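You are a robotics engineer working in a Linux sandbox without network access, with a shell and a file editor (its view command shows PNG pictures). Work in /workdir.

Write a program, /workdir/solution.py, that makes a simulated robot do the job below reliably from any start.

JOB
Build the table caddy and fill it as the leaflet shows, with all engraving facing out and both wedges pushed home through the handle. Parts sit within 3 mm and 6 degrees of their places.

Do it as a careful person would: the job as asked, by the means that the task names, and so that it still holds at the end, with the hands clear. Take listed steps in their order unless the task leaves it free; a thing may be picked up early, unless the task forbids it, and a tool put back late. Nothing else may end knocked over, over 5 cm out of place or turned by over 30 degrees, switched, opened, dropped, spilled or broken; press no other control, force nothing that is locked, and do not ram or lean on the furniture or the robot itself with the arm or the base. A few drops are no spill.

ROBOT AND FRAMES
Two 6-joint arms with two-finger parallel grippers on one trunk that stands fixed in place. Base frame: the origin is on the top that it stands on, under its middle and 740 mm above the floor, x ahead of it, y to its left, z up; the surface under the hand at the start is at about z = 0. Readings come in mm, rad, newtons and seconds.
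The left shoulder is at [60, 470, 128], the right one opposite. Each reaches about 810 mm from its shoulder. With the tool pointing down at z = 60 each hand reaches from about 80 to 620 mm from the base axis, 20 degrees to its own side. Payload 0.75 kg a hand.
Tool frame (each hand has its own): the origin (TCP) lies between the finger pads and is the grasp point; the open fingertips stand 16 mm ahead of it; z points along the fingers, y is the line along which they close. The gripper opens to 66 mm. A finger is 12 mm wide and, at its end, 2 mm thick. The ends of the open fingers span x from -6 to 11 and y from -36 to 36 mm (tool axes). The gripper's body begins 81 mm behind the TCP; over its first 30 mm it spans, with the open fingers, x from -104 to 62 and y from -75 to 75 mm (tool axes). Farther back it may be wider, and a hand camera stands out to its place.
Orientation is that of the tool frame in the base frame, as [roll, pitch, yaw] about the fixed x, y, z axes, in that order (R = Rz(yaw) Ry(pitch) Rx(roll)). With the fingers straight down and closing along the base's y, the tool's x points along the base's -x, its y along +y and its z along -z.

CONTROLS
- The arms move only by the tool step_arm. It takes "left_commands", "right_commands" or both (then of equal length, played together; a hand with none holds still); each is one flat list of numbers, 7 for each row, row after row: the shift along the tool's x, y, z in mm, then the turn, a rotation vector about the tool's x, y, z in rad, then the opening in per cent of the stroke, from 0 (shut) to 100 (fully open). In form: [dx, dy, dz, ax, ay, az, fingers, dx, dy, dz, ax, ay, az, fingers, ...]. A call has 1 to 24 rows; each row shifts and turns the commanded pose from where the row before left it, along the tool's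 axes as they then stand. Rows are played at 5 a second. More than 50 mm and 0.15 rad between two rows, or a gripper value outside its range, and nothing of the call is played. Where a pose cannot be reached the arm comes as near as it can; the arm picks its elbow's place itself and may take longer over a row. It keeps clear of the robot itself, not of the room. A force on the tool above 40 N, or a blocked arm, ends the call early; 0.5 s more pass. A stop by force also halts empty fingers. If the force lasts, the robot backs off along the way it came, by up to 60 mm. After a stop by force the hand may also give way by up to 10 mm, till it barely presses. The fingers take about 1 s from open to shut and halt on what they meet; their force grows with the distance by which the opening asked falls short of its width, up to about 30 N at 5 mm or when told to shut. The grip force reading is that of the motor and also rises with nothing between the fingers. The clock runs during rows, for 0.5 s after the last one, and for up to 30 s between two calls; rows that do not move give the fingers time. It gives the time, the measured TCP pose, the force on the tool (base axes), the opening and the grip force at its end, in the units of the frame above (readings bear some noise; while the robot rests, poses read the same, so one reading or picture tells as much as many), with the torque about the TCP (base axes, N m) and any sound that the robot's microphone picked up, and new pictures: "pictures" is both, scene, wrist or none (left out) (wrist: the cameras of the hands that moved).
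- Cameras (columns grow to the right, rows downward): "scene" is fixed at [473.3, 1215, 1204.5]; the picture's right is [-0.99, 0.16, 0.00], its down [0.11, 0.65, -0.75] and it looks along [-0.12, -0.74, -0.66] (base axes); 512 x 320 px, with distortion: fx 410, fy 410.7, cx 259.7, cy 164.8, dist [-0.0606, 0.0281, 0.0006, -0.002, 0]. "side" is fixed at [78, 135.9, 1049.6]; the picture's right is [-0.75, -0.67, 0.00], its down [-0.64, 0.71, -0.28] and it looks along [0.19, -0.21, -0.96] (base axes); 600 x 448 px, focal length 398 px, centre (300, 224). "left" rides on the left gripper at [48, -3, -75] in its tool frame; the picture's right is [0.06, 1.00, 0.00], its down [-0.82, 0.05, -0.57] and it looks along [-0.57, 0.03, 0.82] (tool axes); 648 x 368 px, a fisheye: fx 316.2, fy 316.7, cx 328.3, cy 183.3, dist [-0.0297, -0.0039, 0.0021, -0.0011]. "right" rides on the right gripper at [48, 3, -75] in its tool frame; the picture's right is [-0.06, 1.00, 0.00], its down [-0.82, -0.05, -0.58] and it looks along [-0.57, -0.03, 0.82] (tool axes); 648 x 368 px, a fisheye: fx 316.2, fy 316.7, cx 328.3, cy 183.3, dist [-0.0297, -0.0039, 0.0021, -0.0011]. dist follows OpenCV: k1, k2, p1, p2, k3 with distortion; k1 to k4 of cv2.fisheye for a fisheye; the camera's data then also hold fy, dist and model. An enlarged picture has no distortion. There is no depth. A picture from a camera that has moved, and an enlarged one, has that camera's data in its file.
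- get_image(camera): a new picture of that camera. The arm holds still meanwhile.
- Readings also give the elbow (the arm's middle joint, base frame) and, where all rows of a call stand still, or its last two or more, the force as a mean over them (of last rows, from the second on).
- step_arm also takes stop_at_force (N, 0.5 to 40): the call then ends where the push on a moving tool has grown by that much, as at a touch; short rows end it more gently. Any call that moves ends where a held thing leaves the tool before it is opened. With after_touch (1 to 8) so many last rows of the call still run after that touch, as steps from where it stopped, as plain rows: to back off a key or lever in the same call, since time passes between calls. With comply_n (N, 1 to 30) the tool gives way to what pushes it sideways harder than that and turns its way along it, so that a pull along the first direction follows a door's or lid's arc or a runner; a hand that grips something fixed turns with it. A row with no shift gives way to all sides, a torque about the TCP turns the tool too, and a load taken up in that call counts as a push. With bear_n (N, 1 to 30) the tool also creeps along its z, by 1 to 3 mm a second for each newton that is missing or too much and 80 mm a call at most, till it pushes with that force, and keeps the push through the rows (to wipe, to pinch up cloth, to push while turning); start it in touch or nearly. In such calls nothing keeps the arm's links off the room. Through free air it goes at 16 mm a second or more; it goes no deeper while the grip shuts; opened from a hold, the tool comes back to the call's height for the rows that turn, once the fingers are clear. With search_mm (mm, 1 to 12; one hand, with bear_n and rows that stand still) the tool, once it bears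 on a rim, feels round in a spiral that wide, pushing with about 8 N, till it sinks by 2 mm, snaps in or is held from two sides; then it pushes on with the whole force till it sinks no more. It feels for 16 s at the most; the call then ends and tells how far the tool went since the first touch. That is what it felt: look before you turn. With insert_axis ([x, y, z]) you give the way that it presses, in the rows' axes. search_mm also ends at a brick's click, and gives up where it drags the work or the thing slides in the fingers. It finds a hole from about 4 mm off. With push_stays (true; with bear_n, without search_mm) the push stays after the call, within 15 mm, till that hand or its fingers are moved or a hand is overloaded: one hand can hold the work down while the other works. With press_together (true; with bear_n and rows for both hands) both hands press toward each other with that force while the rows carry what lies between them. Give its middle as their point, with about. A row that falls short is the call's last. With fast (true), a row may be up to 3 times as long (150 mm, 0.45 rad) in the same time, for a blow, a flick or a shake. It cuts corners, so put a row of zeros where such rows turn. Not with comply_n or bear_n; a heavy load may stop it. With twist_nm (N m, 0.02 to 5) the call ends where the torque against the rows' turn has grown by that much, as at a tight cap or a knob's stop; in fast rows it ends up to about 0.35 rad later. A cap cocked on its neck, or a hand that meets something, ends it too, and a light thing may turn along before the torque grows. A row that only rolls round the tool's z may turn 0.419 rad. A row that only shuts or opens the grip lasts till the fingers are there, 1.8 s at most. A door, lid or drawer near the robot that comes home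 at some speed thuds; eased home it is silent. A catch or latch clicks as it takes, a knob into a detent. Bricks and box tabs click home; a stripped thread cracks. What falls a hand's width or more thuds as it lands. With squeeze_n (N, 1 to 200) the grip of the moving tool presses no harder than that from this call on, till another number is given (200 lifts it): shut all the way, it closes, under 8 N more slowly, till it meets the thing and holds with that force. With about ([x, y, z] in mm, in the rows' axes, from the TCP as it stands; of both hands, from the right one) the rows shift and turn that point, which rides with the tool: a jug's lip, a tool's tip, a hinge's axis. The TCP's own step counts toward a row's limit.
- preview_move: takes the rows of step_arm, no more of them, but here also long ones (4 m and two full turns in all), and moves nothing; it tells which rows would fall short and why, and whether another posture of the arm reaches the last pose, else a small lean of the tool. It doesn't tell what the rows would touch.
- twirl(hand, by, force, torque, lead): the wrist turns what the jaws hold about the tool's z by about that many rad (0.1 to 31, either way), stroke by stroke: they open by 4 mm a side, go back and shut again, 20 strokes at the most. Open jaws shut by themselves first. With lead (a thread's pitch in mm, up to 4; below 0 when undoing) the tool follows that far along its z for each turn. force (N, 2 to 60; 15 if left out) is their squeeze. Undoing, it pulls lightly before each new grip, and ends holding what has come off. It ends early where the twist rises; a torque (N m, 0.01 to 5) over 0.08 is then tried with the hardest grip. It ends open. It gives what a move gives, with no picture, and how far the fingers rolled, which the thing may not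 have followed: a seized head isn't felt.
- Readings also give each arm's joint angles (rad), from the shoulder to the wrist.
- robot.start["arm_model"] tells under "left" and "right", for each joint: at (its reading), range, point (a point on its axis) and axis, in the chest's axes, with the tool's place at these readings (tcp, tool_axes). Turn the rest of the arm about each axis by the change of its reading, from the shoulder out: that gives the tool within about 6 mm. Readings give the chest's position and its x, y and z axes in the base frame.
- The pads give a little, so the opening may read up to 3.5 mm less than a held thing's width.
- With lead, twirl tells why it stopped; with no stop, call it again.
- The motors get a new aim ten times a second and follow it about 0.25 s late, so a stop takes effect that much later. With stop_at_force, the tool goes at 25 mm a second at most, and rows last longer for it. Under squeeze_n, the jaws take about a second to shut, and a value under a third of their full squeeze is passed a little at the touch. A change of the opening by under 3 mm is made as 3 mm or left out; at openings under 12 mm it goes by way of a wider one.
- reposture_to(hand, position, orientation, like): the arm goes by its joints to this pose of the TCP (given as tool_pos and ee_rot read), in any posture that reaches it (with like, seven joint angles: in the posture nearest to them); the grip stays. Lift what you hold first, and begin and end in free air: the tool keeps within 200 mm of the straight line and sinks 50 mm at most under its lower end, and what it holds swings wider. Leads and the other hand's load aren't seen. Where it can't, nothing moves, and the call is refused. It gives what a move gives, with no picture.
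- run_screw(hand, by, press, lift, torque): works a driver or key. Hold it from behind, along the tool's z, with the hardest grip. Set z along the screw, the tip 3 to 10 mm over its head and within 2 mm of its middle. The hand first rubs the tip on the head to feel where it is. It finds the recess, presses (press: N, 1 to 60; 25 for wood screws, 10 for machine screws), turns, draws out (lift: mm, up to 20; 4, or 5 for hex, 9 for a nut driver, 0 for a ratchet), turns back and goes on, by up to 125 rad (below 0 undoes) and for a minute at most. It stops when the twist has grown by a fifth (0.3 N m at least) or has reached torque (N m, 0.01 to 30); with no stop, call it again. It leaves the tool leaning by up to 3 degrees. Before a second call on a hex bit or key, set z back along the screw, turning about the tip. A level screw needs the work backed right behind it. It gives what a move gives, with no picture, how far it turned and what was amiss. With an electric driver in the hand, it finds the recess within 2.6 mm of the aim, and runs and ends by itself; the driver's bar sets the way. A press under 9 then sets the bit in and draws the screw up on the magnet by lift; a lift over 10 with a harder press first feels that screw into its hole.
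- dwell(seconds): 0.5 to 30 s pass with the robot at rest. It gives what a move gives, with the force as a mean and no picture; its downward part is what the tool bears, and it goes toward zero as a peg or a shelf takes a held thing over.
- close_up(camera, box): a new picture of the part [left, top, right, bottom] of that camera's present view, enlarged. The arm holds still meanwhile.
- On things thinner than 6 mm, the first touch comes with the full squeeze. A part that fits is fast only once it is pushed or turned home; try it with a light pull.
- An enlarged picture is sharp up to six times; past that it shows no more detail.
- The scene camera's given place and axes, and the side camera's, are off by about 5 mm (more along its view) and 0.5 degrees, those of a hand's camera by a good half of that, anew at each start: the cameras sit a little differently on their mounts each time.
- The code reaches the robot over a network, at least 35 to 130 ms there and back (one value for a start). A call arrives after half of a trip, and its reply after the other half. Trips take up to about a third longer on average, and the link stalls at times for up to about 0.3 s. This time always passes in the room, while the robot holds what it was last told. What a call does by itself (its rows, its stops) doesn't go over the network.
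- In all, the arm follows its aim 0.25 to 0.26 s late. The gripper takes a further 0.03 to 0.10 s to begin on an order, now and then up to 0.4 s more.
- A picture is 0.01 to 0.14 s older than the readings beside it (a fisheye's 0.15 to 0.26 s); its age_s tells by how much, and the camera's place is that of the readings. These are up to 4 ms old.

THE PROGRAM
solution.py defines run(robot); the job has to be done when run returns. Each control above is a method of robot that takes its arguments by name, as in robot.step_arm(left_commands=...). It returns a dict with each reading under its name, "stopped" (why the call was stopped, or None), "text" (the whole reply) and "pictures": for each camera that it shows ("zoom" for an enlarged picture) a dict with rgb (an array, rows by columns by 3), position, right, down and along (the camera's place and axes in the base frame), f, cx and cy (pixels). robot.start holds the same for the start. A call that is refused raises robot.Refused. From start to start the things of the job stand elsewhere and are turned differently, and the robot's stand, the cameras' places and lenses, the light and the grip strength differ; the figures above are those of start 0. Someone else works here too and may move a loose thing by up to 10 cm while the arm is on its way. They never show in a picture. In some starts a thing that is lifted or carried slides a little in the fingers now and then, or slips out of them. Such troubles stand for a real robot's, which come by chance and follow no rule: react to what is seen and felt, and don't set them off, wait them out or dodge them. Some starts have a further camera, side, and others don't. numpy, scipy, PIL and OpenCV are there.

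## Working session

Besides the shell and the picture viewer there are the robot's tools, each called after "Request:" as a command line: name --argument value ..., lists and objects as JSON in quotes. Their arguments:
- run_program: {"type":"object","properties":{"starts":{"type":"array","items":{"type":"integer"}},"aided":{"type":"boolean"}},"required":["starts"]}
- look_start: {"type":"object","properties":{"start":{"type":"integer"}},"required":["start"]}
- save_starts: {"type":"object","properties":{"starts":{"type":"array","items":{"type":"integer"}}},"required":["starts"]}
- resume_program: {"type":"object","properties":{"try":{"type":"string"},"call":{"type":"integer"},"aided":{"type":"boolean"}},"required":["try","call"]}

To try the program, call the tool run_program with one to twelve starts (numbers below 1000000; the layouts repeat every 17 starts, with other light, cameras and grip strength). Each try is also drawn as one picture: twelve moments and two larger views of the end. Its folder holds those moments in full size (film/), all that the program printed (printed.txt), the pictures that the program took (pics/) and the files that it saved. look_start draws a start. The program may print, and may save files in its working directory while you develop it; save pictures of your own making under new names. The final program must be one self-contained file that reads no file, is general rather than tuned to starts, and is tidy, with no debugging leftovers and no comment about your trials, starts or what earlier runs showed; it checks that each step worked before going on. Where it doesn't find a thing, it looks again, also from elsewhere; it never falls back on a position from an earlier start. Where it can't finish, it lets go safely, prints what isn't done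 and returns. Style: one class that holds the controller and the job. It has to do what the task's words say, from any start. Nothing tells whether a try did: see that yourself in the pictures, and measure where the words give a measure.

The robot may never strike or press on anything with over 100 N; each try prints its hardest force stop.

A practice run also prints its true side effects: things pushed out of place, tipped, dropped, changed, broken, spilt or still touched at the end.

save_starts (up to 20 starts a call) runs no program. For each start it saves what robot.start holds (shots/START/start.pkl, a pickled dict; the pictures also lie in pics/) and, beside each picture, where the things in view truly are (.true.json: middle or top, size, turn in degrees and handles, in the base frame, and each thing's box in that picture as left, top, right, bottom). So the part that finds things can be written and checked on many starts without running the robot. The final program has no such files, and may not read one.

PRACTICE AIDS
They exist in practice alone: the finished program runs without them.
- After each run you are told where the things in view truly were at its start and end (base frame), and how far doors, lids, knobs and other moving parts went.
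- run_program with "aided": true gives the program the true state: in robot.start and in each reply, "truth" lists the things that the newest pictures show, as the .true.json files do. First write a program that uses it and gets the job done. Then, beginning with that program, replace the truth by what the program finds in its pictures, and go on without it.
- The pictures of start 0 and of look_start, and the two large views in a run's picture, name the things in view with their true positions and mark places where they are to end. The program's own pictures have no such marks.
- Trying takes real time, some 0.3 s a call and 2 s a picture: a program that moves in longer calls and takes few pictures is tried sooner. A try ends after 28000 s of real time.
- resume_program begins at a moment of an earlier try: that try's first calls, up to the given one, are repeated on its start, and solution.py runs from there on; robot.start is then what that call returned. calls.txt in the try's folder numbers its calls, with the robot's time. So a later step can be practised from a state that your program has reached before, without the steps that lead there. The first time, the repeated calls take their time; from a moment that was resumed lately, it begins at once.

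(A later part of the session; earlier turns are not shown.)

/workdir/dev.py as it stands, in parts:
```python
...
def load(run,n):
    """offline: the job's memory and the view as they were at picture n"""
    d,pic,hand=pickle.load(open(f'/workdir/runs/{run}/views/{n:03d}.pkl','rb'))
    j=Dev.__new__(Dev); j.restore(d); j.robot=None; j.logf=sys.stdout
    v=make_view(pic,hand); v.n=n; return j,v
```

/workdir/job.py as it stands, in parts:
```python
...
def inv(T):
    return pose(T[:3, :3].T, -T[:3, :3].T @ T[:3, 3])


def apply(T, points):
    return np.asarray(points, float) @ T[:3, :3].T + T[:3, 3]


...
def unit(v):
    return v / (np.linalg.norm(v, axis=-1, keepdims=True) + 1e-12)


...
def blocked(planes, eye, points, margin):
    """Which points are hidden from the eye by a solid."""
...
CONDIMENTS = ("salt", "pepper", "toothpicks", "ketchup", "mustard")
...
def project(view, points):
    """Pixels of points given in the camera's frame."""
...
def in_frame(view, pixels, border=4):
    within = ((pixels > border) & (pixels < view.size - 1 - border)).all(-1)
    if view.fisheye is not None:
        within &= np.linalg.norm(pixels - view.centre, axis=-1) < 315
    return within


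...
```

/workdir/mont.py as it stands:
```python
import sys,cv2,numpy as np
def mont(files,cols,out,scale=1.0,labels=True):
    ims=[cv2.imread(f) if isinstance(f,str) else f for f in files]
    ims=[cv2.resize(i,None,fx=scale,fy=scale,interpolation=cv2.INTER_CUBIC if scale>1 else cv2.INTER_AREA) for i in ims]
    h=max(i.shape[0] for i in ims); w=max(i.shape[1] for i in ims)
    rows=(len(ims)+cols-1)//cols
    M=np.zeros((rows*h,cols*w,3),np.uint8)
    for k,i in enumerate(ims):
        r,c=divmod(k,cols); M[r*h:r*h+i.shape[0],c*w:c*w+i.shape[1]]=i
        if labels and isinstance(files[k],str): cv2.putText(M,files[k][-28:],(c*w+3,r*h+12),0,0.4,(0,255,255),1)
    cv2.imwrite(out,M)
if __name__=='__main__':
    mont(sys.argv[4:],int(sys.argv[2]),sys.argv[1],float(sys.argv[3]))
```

```bash
cd /workdir; ls; ls shots | head -50 | tr '\n' ' '; ls shots/13 shots/13/pics; ls runs | tail -5
```

```text
__pycache__
aid.py
ba.py
build.py
cal1.py
cal2.py
crop.py
dev.py
dev_all.py
dev_plates.py
dump.py
ed.py
exp1.py
exp2.py
exp3.py
exp4.py
exp5.py
job.py
kin.py
lg.py
meas1.py
meas2.py
meas3.py
mont.py
multi.py
ortho.py
pics
plot.py
raw.py
resid.py
runs
shots
slips.py
sm.py
solution.py
src
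start0
stats.py
stats2.py
t.py
tab2.py
tools_cmp.py
tools_tab.py
v
vis.py
xlib.py
zoom.py
0 1 10 11 12 13 14 15 16 17 18 19 2 20 21 22 23 24 25 26 27 28 29 3 30 31 32 33 36 4 42 47 5 6 7 8 9 shots/13:
pics
start.pkl

shots/13/pics:
000_left.json
000_left.png
000_left.true.json
000_right.json
000_right.png
000_right.true.json
000_scene.json
000_scene.png
000_scene.true.json
000_side.json
000_side.png
000_side.true.json
034_start3
035_start3
036_start0
036_start12
036_start3
```

View /workdir/start0/pics/000_scene.png

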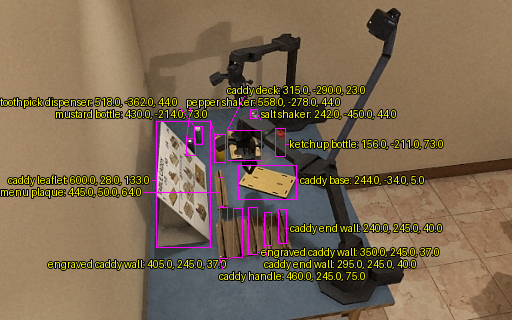

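View /workdir/start0/pics/000_side.png

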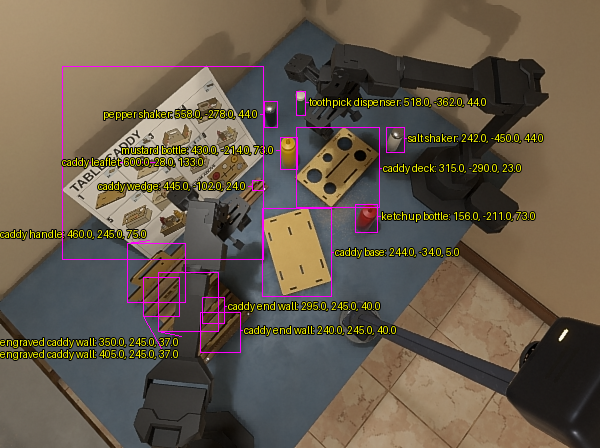

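```bash
cd /workdir; cat raw.py; cat > t.py <<'E'
import pickle
d=pickle.load(open('v/survey.pkl','rb'))
print(type(d), list(d)[:10])
k=list(d)[0]; x=d[k]
print(type(x), len(x))
for e in (x if isinstance(x,(list,tuple)) else x.items()):
    print(type(e), (list(e)[:20] if isinstance(e,dict) else len(e)))
E
python3 t.py; ls runs | grep 025; python3 raw.py 025_start13 3 0.7 1 6 8 13 15 17 19 20 21 22 23 24
```

```text
# raw.py RUN cols scale n... : raw pictures (or with prefix j: drawn) -> v/a.png
import sys,pickle,cv2
from mont import mont
ims=[]
for n in sys.argv[4:]:
    if n[0]=='j': ims.append(cv2.imread(f'runs/{sys.argv[1]}/views/{int(n[1:]):03d}.jpg')); continue
    d,pic,h=pickle.load(open(f'runs/{sys.argv[1]}/views/{int(n):03d}.pkl','rb')); im=pic['rgb'][...,::-1].copy(); cv2.putText(im,n+' '+h,(3,14),0,0.5,(0,255,255),1); ims.append(im)
mont(ims,int(sys.argv[2]),'v/a.png',float(sys.argv[3]))
<class 'dict'> [2, 3, 5, 6, 13, 16, 25]
<class 'tuple'> 2
<class 'dict'> ['left camera', 'right camera', 'racks', 'walls', 'handle', 'first end wall', 'second end wall', 'first long wall', 'second long wall', 'first wedge', 'second wedge', 'plaque', 'base', 'deck', 'leaflet', 'ketchup', 'mustard', 'salt', 'pepper', 'toothpicks']
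<class 'dict'> [1, 6, 8, 13, 15, 17, 19, 20, 21, 22, 23, 24]
025_start13
025_start16
025_start2
025_start25
025_start3
025_start5
025_start6
025_start7
```

View /workdir/v/a.png

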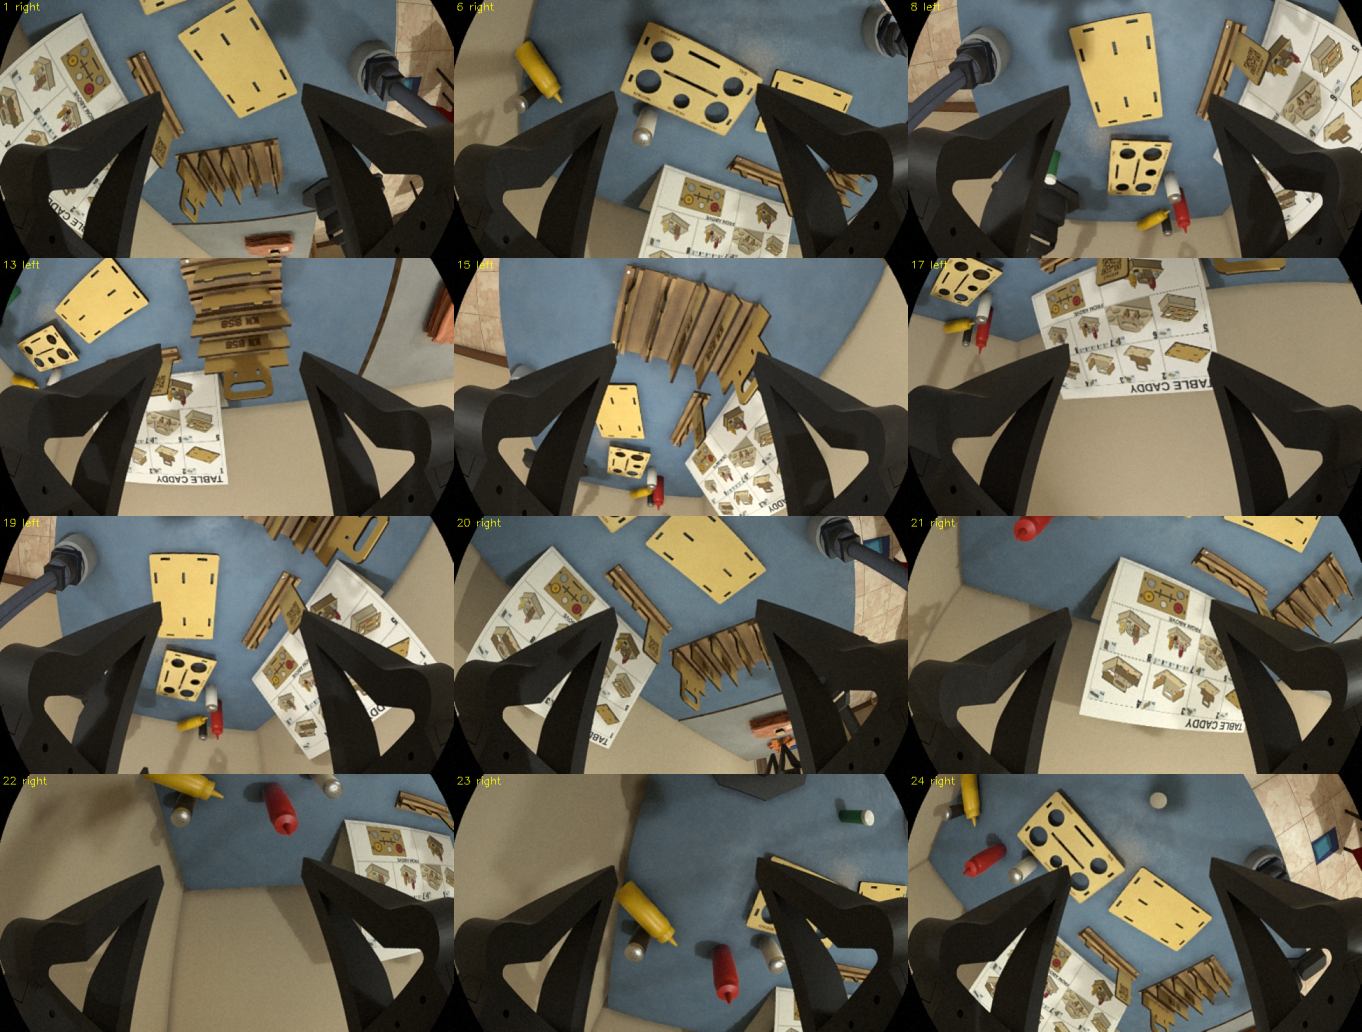

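```bash
cd /workdir; cat lg.py sm.py; for r in 036_start12 036_start3 036_start0; do grep -A3 GRASP runs/$r/log.txt | grep -E "GRASP|fit" | cut -c1-190 | awk '/GRASP/{print $1,$2,$3,$4,$5; n=0; next} n<1{print "     "$0; n++}' ; done | head -70; grep -o "[0-9.]*s$" runs/036_start12/log.txt | tr -d s | awk '{s+=$1} END{print s, NR}'
```

```text
# lg.py RUN [pattern] : condensed log
import sys,re
pat=sys.argv[2] if len(sys.argv)>2 else 'ENTER|SINK|STOP|Error|vs place|File'
import glob
for f in sorted(glob.glob(f'/workdir/runs/{sys.argv[1]}*/log.txt')):
    print('==',f.split('/')[-2])
    for l in open(f):
        if re.search(pat,l): print(re.sub(r' +',' ',l.rstrip())[:230])
# sm.py RUNNO : one line per part: attempts (E/e = entered or not, S/s = sank or not), time, errors
import sys,re,glob
for f in sorted(glob.glob(f'/workdir/runs/{sys.argv[1]}*/log.txt'),key=lambda f:int(re.findall(r'start(\d+)',f)[0])):
    out=[]; cur=None; last=''
    for l in open(f):
        m=re.match(r'\[(\d+)\] (ENTER|SINK) (.*?) [\d.]+ (?:-?[\d.]+ )?(True|False)',l)
        if m:
            if m[3]!=cur: cur=m[3]; out.append(' '+''.join(w[:3].capitalize() for w in cur.split()[:2])+':')
            c=m[2][0]; out.append(c if m[4]=='True' else c.lower())
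        if re.match(r'\w*Error',l) or re.search(r'\] (STOP|NOTE)',l): out.append(' <'+l.strip()[:150]+'>')
        if l[0]=='[': last=l.split(']')[0][1:]
    print(f.split('/')[-2],last+'s',''.join(out))
[101] GRASP handle 11.9 q
     [105] fit 14 left rough {'near long wall': (1.0, 129), 'plaque': (0.92, 12)} 0.20s
[183] GRASP first end wall
     [192] fit 28 left rough {'first end wall': (0.88, 88), 'second end wall': (0.95, 36)} 0.18s
[273] GRASP second end wall
     [279] fit 44 left rough {'second end wall': (1.0, 88), 'far long wall': (1.0, 75)} 0.16s
[349] GRASP near long wall
     [361] fit 58 left rough {'near long wall': (1.0, 108), 'far long wall': (0.99, 89)} 0.19s
[594] GRASP far long wall
     [602] fit 106 left rough {'far long wall': (0.99, 112)} 0.04s
[754] GRASP deck 7.7 q
     [758] fit 134 right rough {'deck': (0.96, 400)} 0.22s
[844] GRASP plaque 10.9 q
     [849] fit 152 left rough {'plaque': (0.98, 64)} 0.06s
[904] GRASP second wedge 1.9
     [910] fit 157 left rough {'second wedge': (0.88, 24)} 0.05s
[976] GRASP first wedge 2.5
     [984] fit 175 left rough {'first wedge': (0.91, 22)} 0.04s
[1134] GRASP salt 9.1 q
     [1144] fit 209 right rough {'salt': (0.05, 110)} 0.04s
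[1231] GRASP pepper 9.2 q
     [1246] fit 223 right rough {'pepper': (0.14, 110)} 0.05s
[1358] GRASP toothpicks 4.7 q
     [1368] fit 243 right rough {'toothpicks': (0.49, 111)} 0.05s
[1795] GRASP ketchup 11.9 q
     [1804] fit 343 right rough {'ketchup': (0.37, 142)} 0.06s
[1916] GRASP mustard 12.0 q
     [1927] fit 363 right rough {'mustard': (0.25, 142)} 0.05s
[2006] GRASP plaque 10.8 q
     [2014] fit 379 left rough {'plaque': (0.37, 52)} 0.05s
[101] GRASP handle 11.9 q
     [105] fit 14 left rough {'handle': (1.0, 9), 'near long wall': (0.99, 133), 'plaque': (0.83, 12)} 0.20s
[277] GRASP first end wall
     [286] fit 50 left rough {'first end wall': (0.91, 88), 'handle': (1.0, 13), 'second end wall': (0.91, 19), 'base': (0.93, 189)} 0.24s
[359] GRASP second end wall
     [365] fit 64 left rough {'second end wall': (0.8, 88), 'handle': (1.0, 13), 'first end wall': (0.92, 19), 'far long wall': (0.95, 57), 'base': (0.94, 132)} 0.27s
[425] GRASP near long wall
     [438] fit 78 left rough {'near long wall': (0.7, 108), 'far long wall': (0.99, 85)} 0.17s
[518] GRASP far long wall
     [525] fit 98 left rough {'far long wall': (0.96, 112), 'first end wall': (0.76, 46), 'near long wall': (1.0, 83), 'base': (0.96, 112)} 0.28s
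[635] GRASP deck 7.7 q
     [640] fit 122 right rough {'deck': (0.95, 380)} 0.19s
[714] GRASP plaque 10.9 q
     [719] fit 138 left rough {'plaque': (1.0, 78), 'base': (1.0, 74)} 0.20s
[775] GRASP second wedge 2.5
     [780] fit 143 left rough {'second wedge': (0.95, 20)} 0.05s
[863] GRASP first wedge 2.6
     [868] fit 161 left rough {'first wedge': (1.0, 10)} 0.04s
[938] GRASP salt 7.3 q
     [949] fit 179 right rough {'salt': (0.09, 110)} 0.05s
[1018] GRASP pepper 9.8 q
     [1025] fit 195 right rough {'pepper': (0.05, 110)} 0.05s
[1124] GRASP toothpicks 4.8 q
     [1136] fit 213 right rough {'toothpicks': (0.34, 112)} 0.04s
[107] GRASP handle 11.9 q
     [111] fit 14 left rough {'near long wall': (0.99, 131)} 0.19s
[205] GRASP first end wall
     [216] fit 28 left rough {'first end wall': (0.99, 88), 'second end wall': (0.94, 28)} 0.16s
[318] GRASP second end wall
     [325] fit 50 left rough {'second end wall': (0.7, 88), 'far long wall': (1.0, 82)} 0.20s
[382] GRASP near long wall
     [394] fit 62 left rough {'near long wall': (0.69, 108), 'far long wall': (1.0, 90)} 0.17s
198.49 815
```

```bash
cd /workdir; cat > t.py <<'E'
import pickle, numpy as np, json
np.set_printoptions(precision=1,suppress=True,linewidth=170)
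d=pickle.load(open('v/survey.pkl','rb'))
P,V=d[13]
print({k:type(v) for k,v in P.items()}['base'], P['base'], P['mustard'], P['leaflet'])
x=V[1]; print(type(x), [type(e) for e in x] if isinstance(x,(tuple,list)) else vars(x).keys())
for s in range(17):
    T={}
    for c in ('scene','side','left','right'):
        try:
            for t in json.load(open(f'shots/{s}/pics/000_{c}.true.json')): T[t['name']]=t
        except Exception as e: pass
    h=T.get('caddy handle',{}).get('centre',[0,0]); l=T.get('caddy leaflet')
    print(s,h[:2], l and (l['centre'],l['yaw'],l['size']), [ (T[k]['centre'],T[k]['yaw']) for k in T if k=='caddy deck'])
E
python3 t.py
```

```text
<class 'numpy.ndarray'> [[ -0.3  -1.    0.  255.3]
 [  1.   -0.3   0.  -44.6]
 [ -0.    0.    1.    5.2]
 [  0.    0.    0.    1. ]] [[   1.    0.    0.  417.]
 [   0.    1.    0. -564.]
 [   0.    0.    1.    0.]
 [   0.    0.    0.    1.]] [[  1.   0.   0. 613.]
 [  0.   1.   0. -41.]
 [  0.   0.   1.   0.]
 [  0.   0.   0.   1.]]
<class 'types.SimpleNamespace'> dict_keys(['hand', 'rgb', 'linear', 'edges', 'focal', 'centre', 'size', 'fisheye', 'n', 'camera', 'screens'])
0 [0, 0] None []
1 [0, 0] None []
2 [0, 0] None []
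3 [0, 0] None []
4 [0, 0] None []
5 [0, 0] None []
6 [0, 0] None []
7 [0, 0] None []
8 [0, 0] None []
9 [0, 0] None []
10 [0, 0] None []
11 [0, 0] None []
12 [0, 0] None []
13 [0, 0] None []
14 [0, 0] None []
15 [0, 0] None []
16 [0, 0] None []
```

```bash
cd /workdir; head -c 600 shots/13/pics/000_scene.true.json; cat > t.py <<'E'
import pickle, numpy as np, json
for s in range(17):
    T={}
    for k in (s,s+17):
      for c in ('scene','side','left','right'):
        try: J=json.load(open(f'shots/{k}/pics/000_{c}.true.json'))
        except FileNotFoundError: continue
        for t in (J if isinstance(J,list) else J['things']): T[t['name']]=t
    h=T.get('caddy handle',{}).get('centre',[0,0]); l=T.get('caddy leaflet')
    print(s,h[:2], l and (l['centre'],l['yaw'],l['size']), [ (T[k]['centre'],T[k]['yaw']) for k in T if k=='caddy deck'])
E
python3 t.py
```

```text
{"time_s": 0.0, "things": [{"name": "caddy base", "centre": [256.0, -44.0, 5.0], "size": [212.0, 132.0, 10.0], "yaw": 106.0, "tilt": 0, "foot_top_z": [0.0, 11.0], "box": [251, 178, 297, 233]}, {"name": "caddy end wall", "centre": [240.0, 245.0, 40.0], "size": [118.0, 64.0, 6.0], "yaw": -90.0, "tilt": 90, "foot_top_z": [8.0, 72.0], "box": [224, 268, 236, 288]}, {"name": "engraved caddy wall", "centre": [350.0, 245.0, 37.0], "size": [185.0, 58.0, 6.0], "yaw": -90.0, "tilt": 90, "foot_top_z": [8.0, 66.0], "box": [188, 226, 226, 280]}, {"name": "caddy end wall", "centre": [295.0, 245.0, 40.0], "si0 [460.0, 245.0] ([600.0, 28.0, 133.0], -91.0, [420.0, 193.0, 265.0]) [([315.0, -290.0, 23.0], -90.0)]
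1 [410.0, 295.0] ([549.0, 89.0, 133.0], -90.0, [420.0, 193.0, 265.0]) [([265.0, -240.0, 23.0], -90.0)]
2 [460.0, 245.0] ([609.0, 30.0, 133.0], -89.0, [420.0, 193.0, 265.0]) [([261.0, -254.0, 22.0], -103.0)]
3 [410.0, 195.0] ([559.0, -31.0, 133.0], -89.0, [420.0, 193.0, 265.0]) [([265.0, -340.0, 23.0], -90.0)]
4 [460.0, 245.0] ([601.0, 2.0, 133.0], -94.0, [420.0, 193.0, 265.0]) [([315.0, -290.0, 23.0], -90.0)]
5 [460.0, 245.0] ([608.0, 6.0, 133.0], -92.0, [420.0, 193.0, 265.0]) [([315.0, -290.0, 23.0], -90.0)]
6 [460.0, 245.0] ([607.0, 18.0, 133.0], -92.0, [420.0, 193.0, 265.0]) [([315.0, -290.0, 23.0], -90.0)]
7 [460.0, 295.0] ([604.0, 106.0, 133.0], -92.0, [420.0, 193.0, 265.0]) [([315.0, -240.0, 23.0], -90.0)]
8 [460.0, 245.0] ([599.0, 59.0, 133.0], -88.0, [420.0, 193.0, 265.0]) [([236.0, -239.0, 19.0], -105.0)]
9 [410.0, 245.0] ([544.0, -15.0, 133.0], -93.0, [420.0, 193.0, 265.0]) [([265.0, -290.0, 23.0], -90.0)]
10 [410.0, 195.0] ([564.0, -30.0, 133.0], -91.0, [420.0, 193.0, 265.0]) [([265.0, -340.0, 23.0], -90.0)]
11 [410.0, 295.0] ([540.0, 74.0, 133.0], -94.0, [420.0, 193.0, 265.0]) [([265.0, -240.0, 23.0], -90.0)]
12 [460.0, 245.0] ([608.0, 90.0, 133.0], -88.0, [420.0, 193.0, 265.0]) [([315.0, -290.0, 23.0], -90.0)]
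13 [460.0, 245.0] ([613.0, -41.0, 133.0], -90.0, [420.0, 193.0, 265.0]) [([315.0, -290.0, 23.0], -90.0)]
14 [460.0, 245.0] ([593.0, 41.0, 133.0], -95.0, [420.0, 193.0, 265.0]) [([315.0, -290.0, 23.0], -90.0)]
15 [410.0, 245.0] ([550.0, 40.0, 133.0], -89.0, [420.0, 193.0, 265.0]) [([265.0, -290.0, 23.0], -90.0)]
16 [460.0, 245.0] ([614.0, 10.0, 133.0], -90.0, [420.0, 193.0, 265.0]) [([315.0, -290.0, 23.0], -90.0)]
```

```bash
cd /workdir; cp -r src v/src_ctx7; cat > t.py <<'E'
import pickle, numpy as np, cv2
from job import *
np.set_printoptions(precision=2,suppress=True,linewidth=170)
d=pickle.load(open('v/survey.pkl','rb'))
def sight_lines(view):
    pixels = np.mgrid[4:view.size[1]:8, 4:view.size[0]:8].transpose(1, 2, 0)[..., ::-1]
    bent = (pixels - view.centre) / view.focal
    radius = np.linalg.norm(bent, axis=2, keepdims=True)
    angle = radius / (1 + view.fisheye[0] * radius ** 2)
    return pixels, np.dstack([unit(bent) * np.sin(angle), np.cos(angle)])
res={}
for s,(P,V) in d.items():
    tabs=[]
    for n,v in V.items():
        logs=np.log(v.rgb+6); tone=np.dstack([logs[...,0]-logs[...,1],logs[...,1]-logs[...,2],logs[...,1]])
        px,rays=sight_lines(v); rays=rays.reshape(-1,3)@v.camera[:3,:3].T; eye=v.camera[:3,3]
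        G=eye+rays*(eye[2]/np.maximum(-rays[:,2:],0.05))
        ok=~blocked(v.screens,eye,G,2.0)&(G[:,0]>60)&(G[:,0]<500)&(np.abs(G[:,1])<560)&in_frame(v,px.reshape(-1,2))
        t=tone[4::8,4::8].reshape(-1,3)[ok]
        if len(t)<50: continue
        b=t[:,0]+t[:,1]; table=np.median(t[b<=np.median(b)],axis=0); tabs.append(np.r_[n,table,len(t)])
        for name in (*CONDIMENTS,'base','racks','leaflet'):
            if name not in P or (s==13 and name=='mustard'): continue
            loc={'base':[(x,y,5) for x in (-80,-20,20,80) for y in (-30,30)],'racks':[(x,y,8) for x in (-83,-28,28,83) for y in (-40,0,40)],'leaflet':[(-98+98*z/268,y,z) for z in (30,90,150,210) for y in (-150,-50,50,150)]}.get(name) or [(0,0,z) for z in (20,35,50)]
            W=apply(P[name],loc); L=apply(inv(v.camera),W); p=project(v,L)
            k=in_frame(v,p)&~blocked(v.screens,eye,W,3.0)&(np.linalg.norm(L,axis=1)<520)&(L[:,2]>0)
            if name in CONDIMENTS and np.hypot(*(eye-W[0])[:2])<120: continue
            for q in p[k]: res.setdefault(name,[]).append(tone[int(q[1]+.5),int(q[0]+.5)]-table)
    tabs=np.array(tabs); print(s,'table',tabs[:,1:4].mean(0),'sd',tabs[:,1:4].std(0))
for n,x in res.items():
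    print(n,len(x)); print(np.percentile(x,[8,25,50,75,92],axis=0).T)
E
python3 t.py
```

```text
2 table [-0.1  -0.06  4.85] sd [0.01 0.01 0.1 ]
3 table [-0.1  -0.1   4.63] sd [0.01 0.01 0.15]
5 table [nan nan nan] sd [nan nan nan]
6 table [nan nan nan] sd [nan nan nan]
13 table [-0.16 -0.08  4.79] sd [0.01 0.01 0.09]
16 table [-0.11 -0.05  4.74] sd [0.01 0.01 0.1 ]
25 table [-0.11 -0.09  4.74] sd [0.01 0.   0.14]
ketchup 73
[[nan nan nan nan nan]
 [nan nan nan nan nan]
 [nan nan nan nan nan]]
mustard 83
[[nan nan nan nan nan]
 [nan nan nan nan nan]
 [nan nan nan nan nan]]
base 268
[[nan nan nan nan nan]
 [nan nan nan nan nan]
 [nan nan nan nan nan]]
leaflet 224
[[nan nan nan nan nan]
 [nan nan nan nan nan]
 [nan nan nan nan nan]]
racks 186
[[nan nan nan nan nan]
 [nan nan nan nan nan]
 [nan nan nan nan nan]]
pepper 71
[[ 0.    0.05  0.09  0.17  0.33]
 [-0.    0.02  0.07  0.15  0.47]
 [-1.45 -1.37 -1.26 -1.08 -0.41]]
toothpicks 51
[[-0.53 -0.5  -0.45 -0.39 -0.2 ]
 [ 0.45  0.48  0.54  0.57  0.59]
 [-0.78 -0.67 -0.48 -0.38 -0.3 ]]
salt 34
[[ 0.13  0.15  0.17  0.19  0.22]
 [ 0.1   0.13  0.17  0.2   0.25]
 [-0.22  0.05  0.21  0.32  0.39]]/workdir/t.py:15: RuntimeWarning: invalid value encountered in subtract
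  logs=np.log(v.rgb+6); tone=np.dstack([logs[...,0]-logs[...,1],logs[...,1]-logs[...,2],logs[...,1]])
/workdir/t.py:21: RuntimeWarning: invalid value encountered in add
  b=t[:,0]+t[:,1]; table=np.median(t[b<=np.median(b)],axis=0); tabs.append(np.r_[n,table,len(t)])
numpy/_core/fromnumeric.py:3860: RuntimeWarning: Mean of empty slice.
  return _methods._mean(a, axis=axis, dtype=dtype,
numpy/_core/_methods.py:136: RuntimeWarning: invalid value encountered in divide
  ret = um.true_divide(
```

```bash
cd /workdir; sed -i 's/logs=np.log(v.rgb+6)/logs=np.log(v.rgb.astype(np.float32)+6)/' t.py; python3 t.py; python3 -c "
import pickle; d=pickle.load(open('v/survey.pkl','rb')); v=d[13][1][23]; print(v.rgb.dtype, v.rgb[60,330], v.rgb[20,200])"
```

```text
2 table [-0.1  -0.06  4.84] sd [0.01 0.01 0.09]
3 table [-0.1  -0.1   4.63] sd [0.01 0.01 0.14]
5 table [-0.18 -0.13  4.87] sd [0.01 0.   0.12]
6 table [-0.16 -0.08  4.91] sd [0.01 0.   0.08]
13 table [-0.16 -0.08  4.79] sd [0.01 0.01 0.09]
16 table [-0.11 -0.05  4.74] sd [0.01 0.01 0.1 ]
25 table [-0.11 -0.09  4.73] sd [0.01 0.   0.13]
ketchup 73
[[ 1.13  1.24  1.33  1.4   1.48]
 [ 0.07  0.09  0.15  0.21  0.28]
 [-1.5  -1.45 -1.37 -1.28 -1.13]]
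mustard 83
[[ 0.37  0.41  0.43  0.45  0.48]
 [ 1.06  1.26  1.44  1.62  1.81]
 [-0.45 -0.38 -0.13 -0.01  0.11]]
base 268
[[0.27 0.29 0.29 0.3  0.31]
 [0.57 0.59 0.61 0.62 0.64]
 [0.4  0.44 0.47 0.5  0.53]]
leaflet 224
[[ 0.17  0.18  0.19  0.29  0.34]
 [ 0.16  0.18  0.2   0.35  0.57]
 [-0.25  0.08  0.42  0.57  0.67]]
racks 186
[[ 0.33  0.35  0.37  0.41  0.47]
 [ 0.38  0.4   0.43  0.67  0.79]
 [-0.76 -0.51 -0.2  -0.09 -0.03]]
pepper 71
[[ 0.    0.05  0.08  0.17  0.33]
 [-0.01  0.03  0.07  0.15  0.47]
 [-1.45 -1.36 -1.25 -1.09 -0.41]]
toothpicks 51
[[-0.53 -0.51 -0.44 -0.39 -0.2 ]
 [ 0.45  0.48  0.54  0.57  0.59]
 [-0.78 -0.68 -0.48 -0.38 -0.26]]
salt 34
[[ 0.13  0.15  0.17  0.19  0.22]
 [ 0.1   0.13  0.17  0.2   0.25]
 [-0.22  0.05  0.21  0.31  0.39]]
uint8 [71 85 92] [123 111  85]
```

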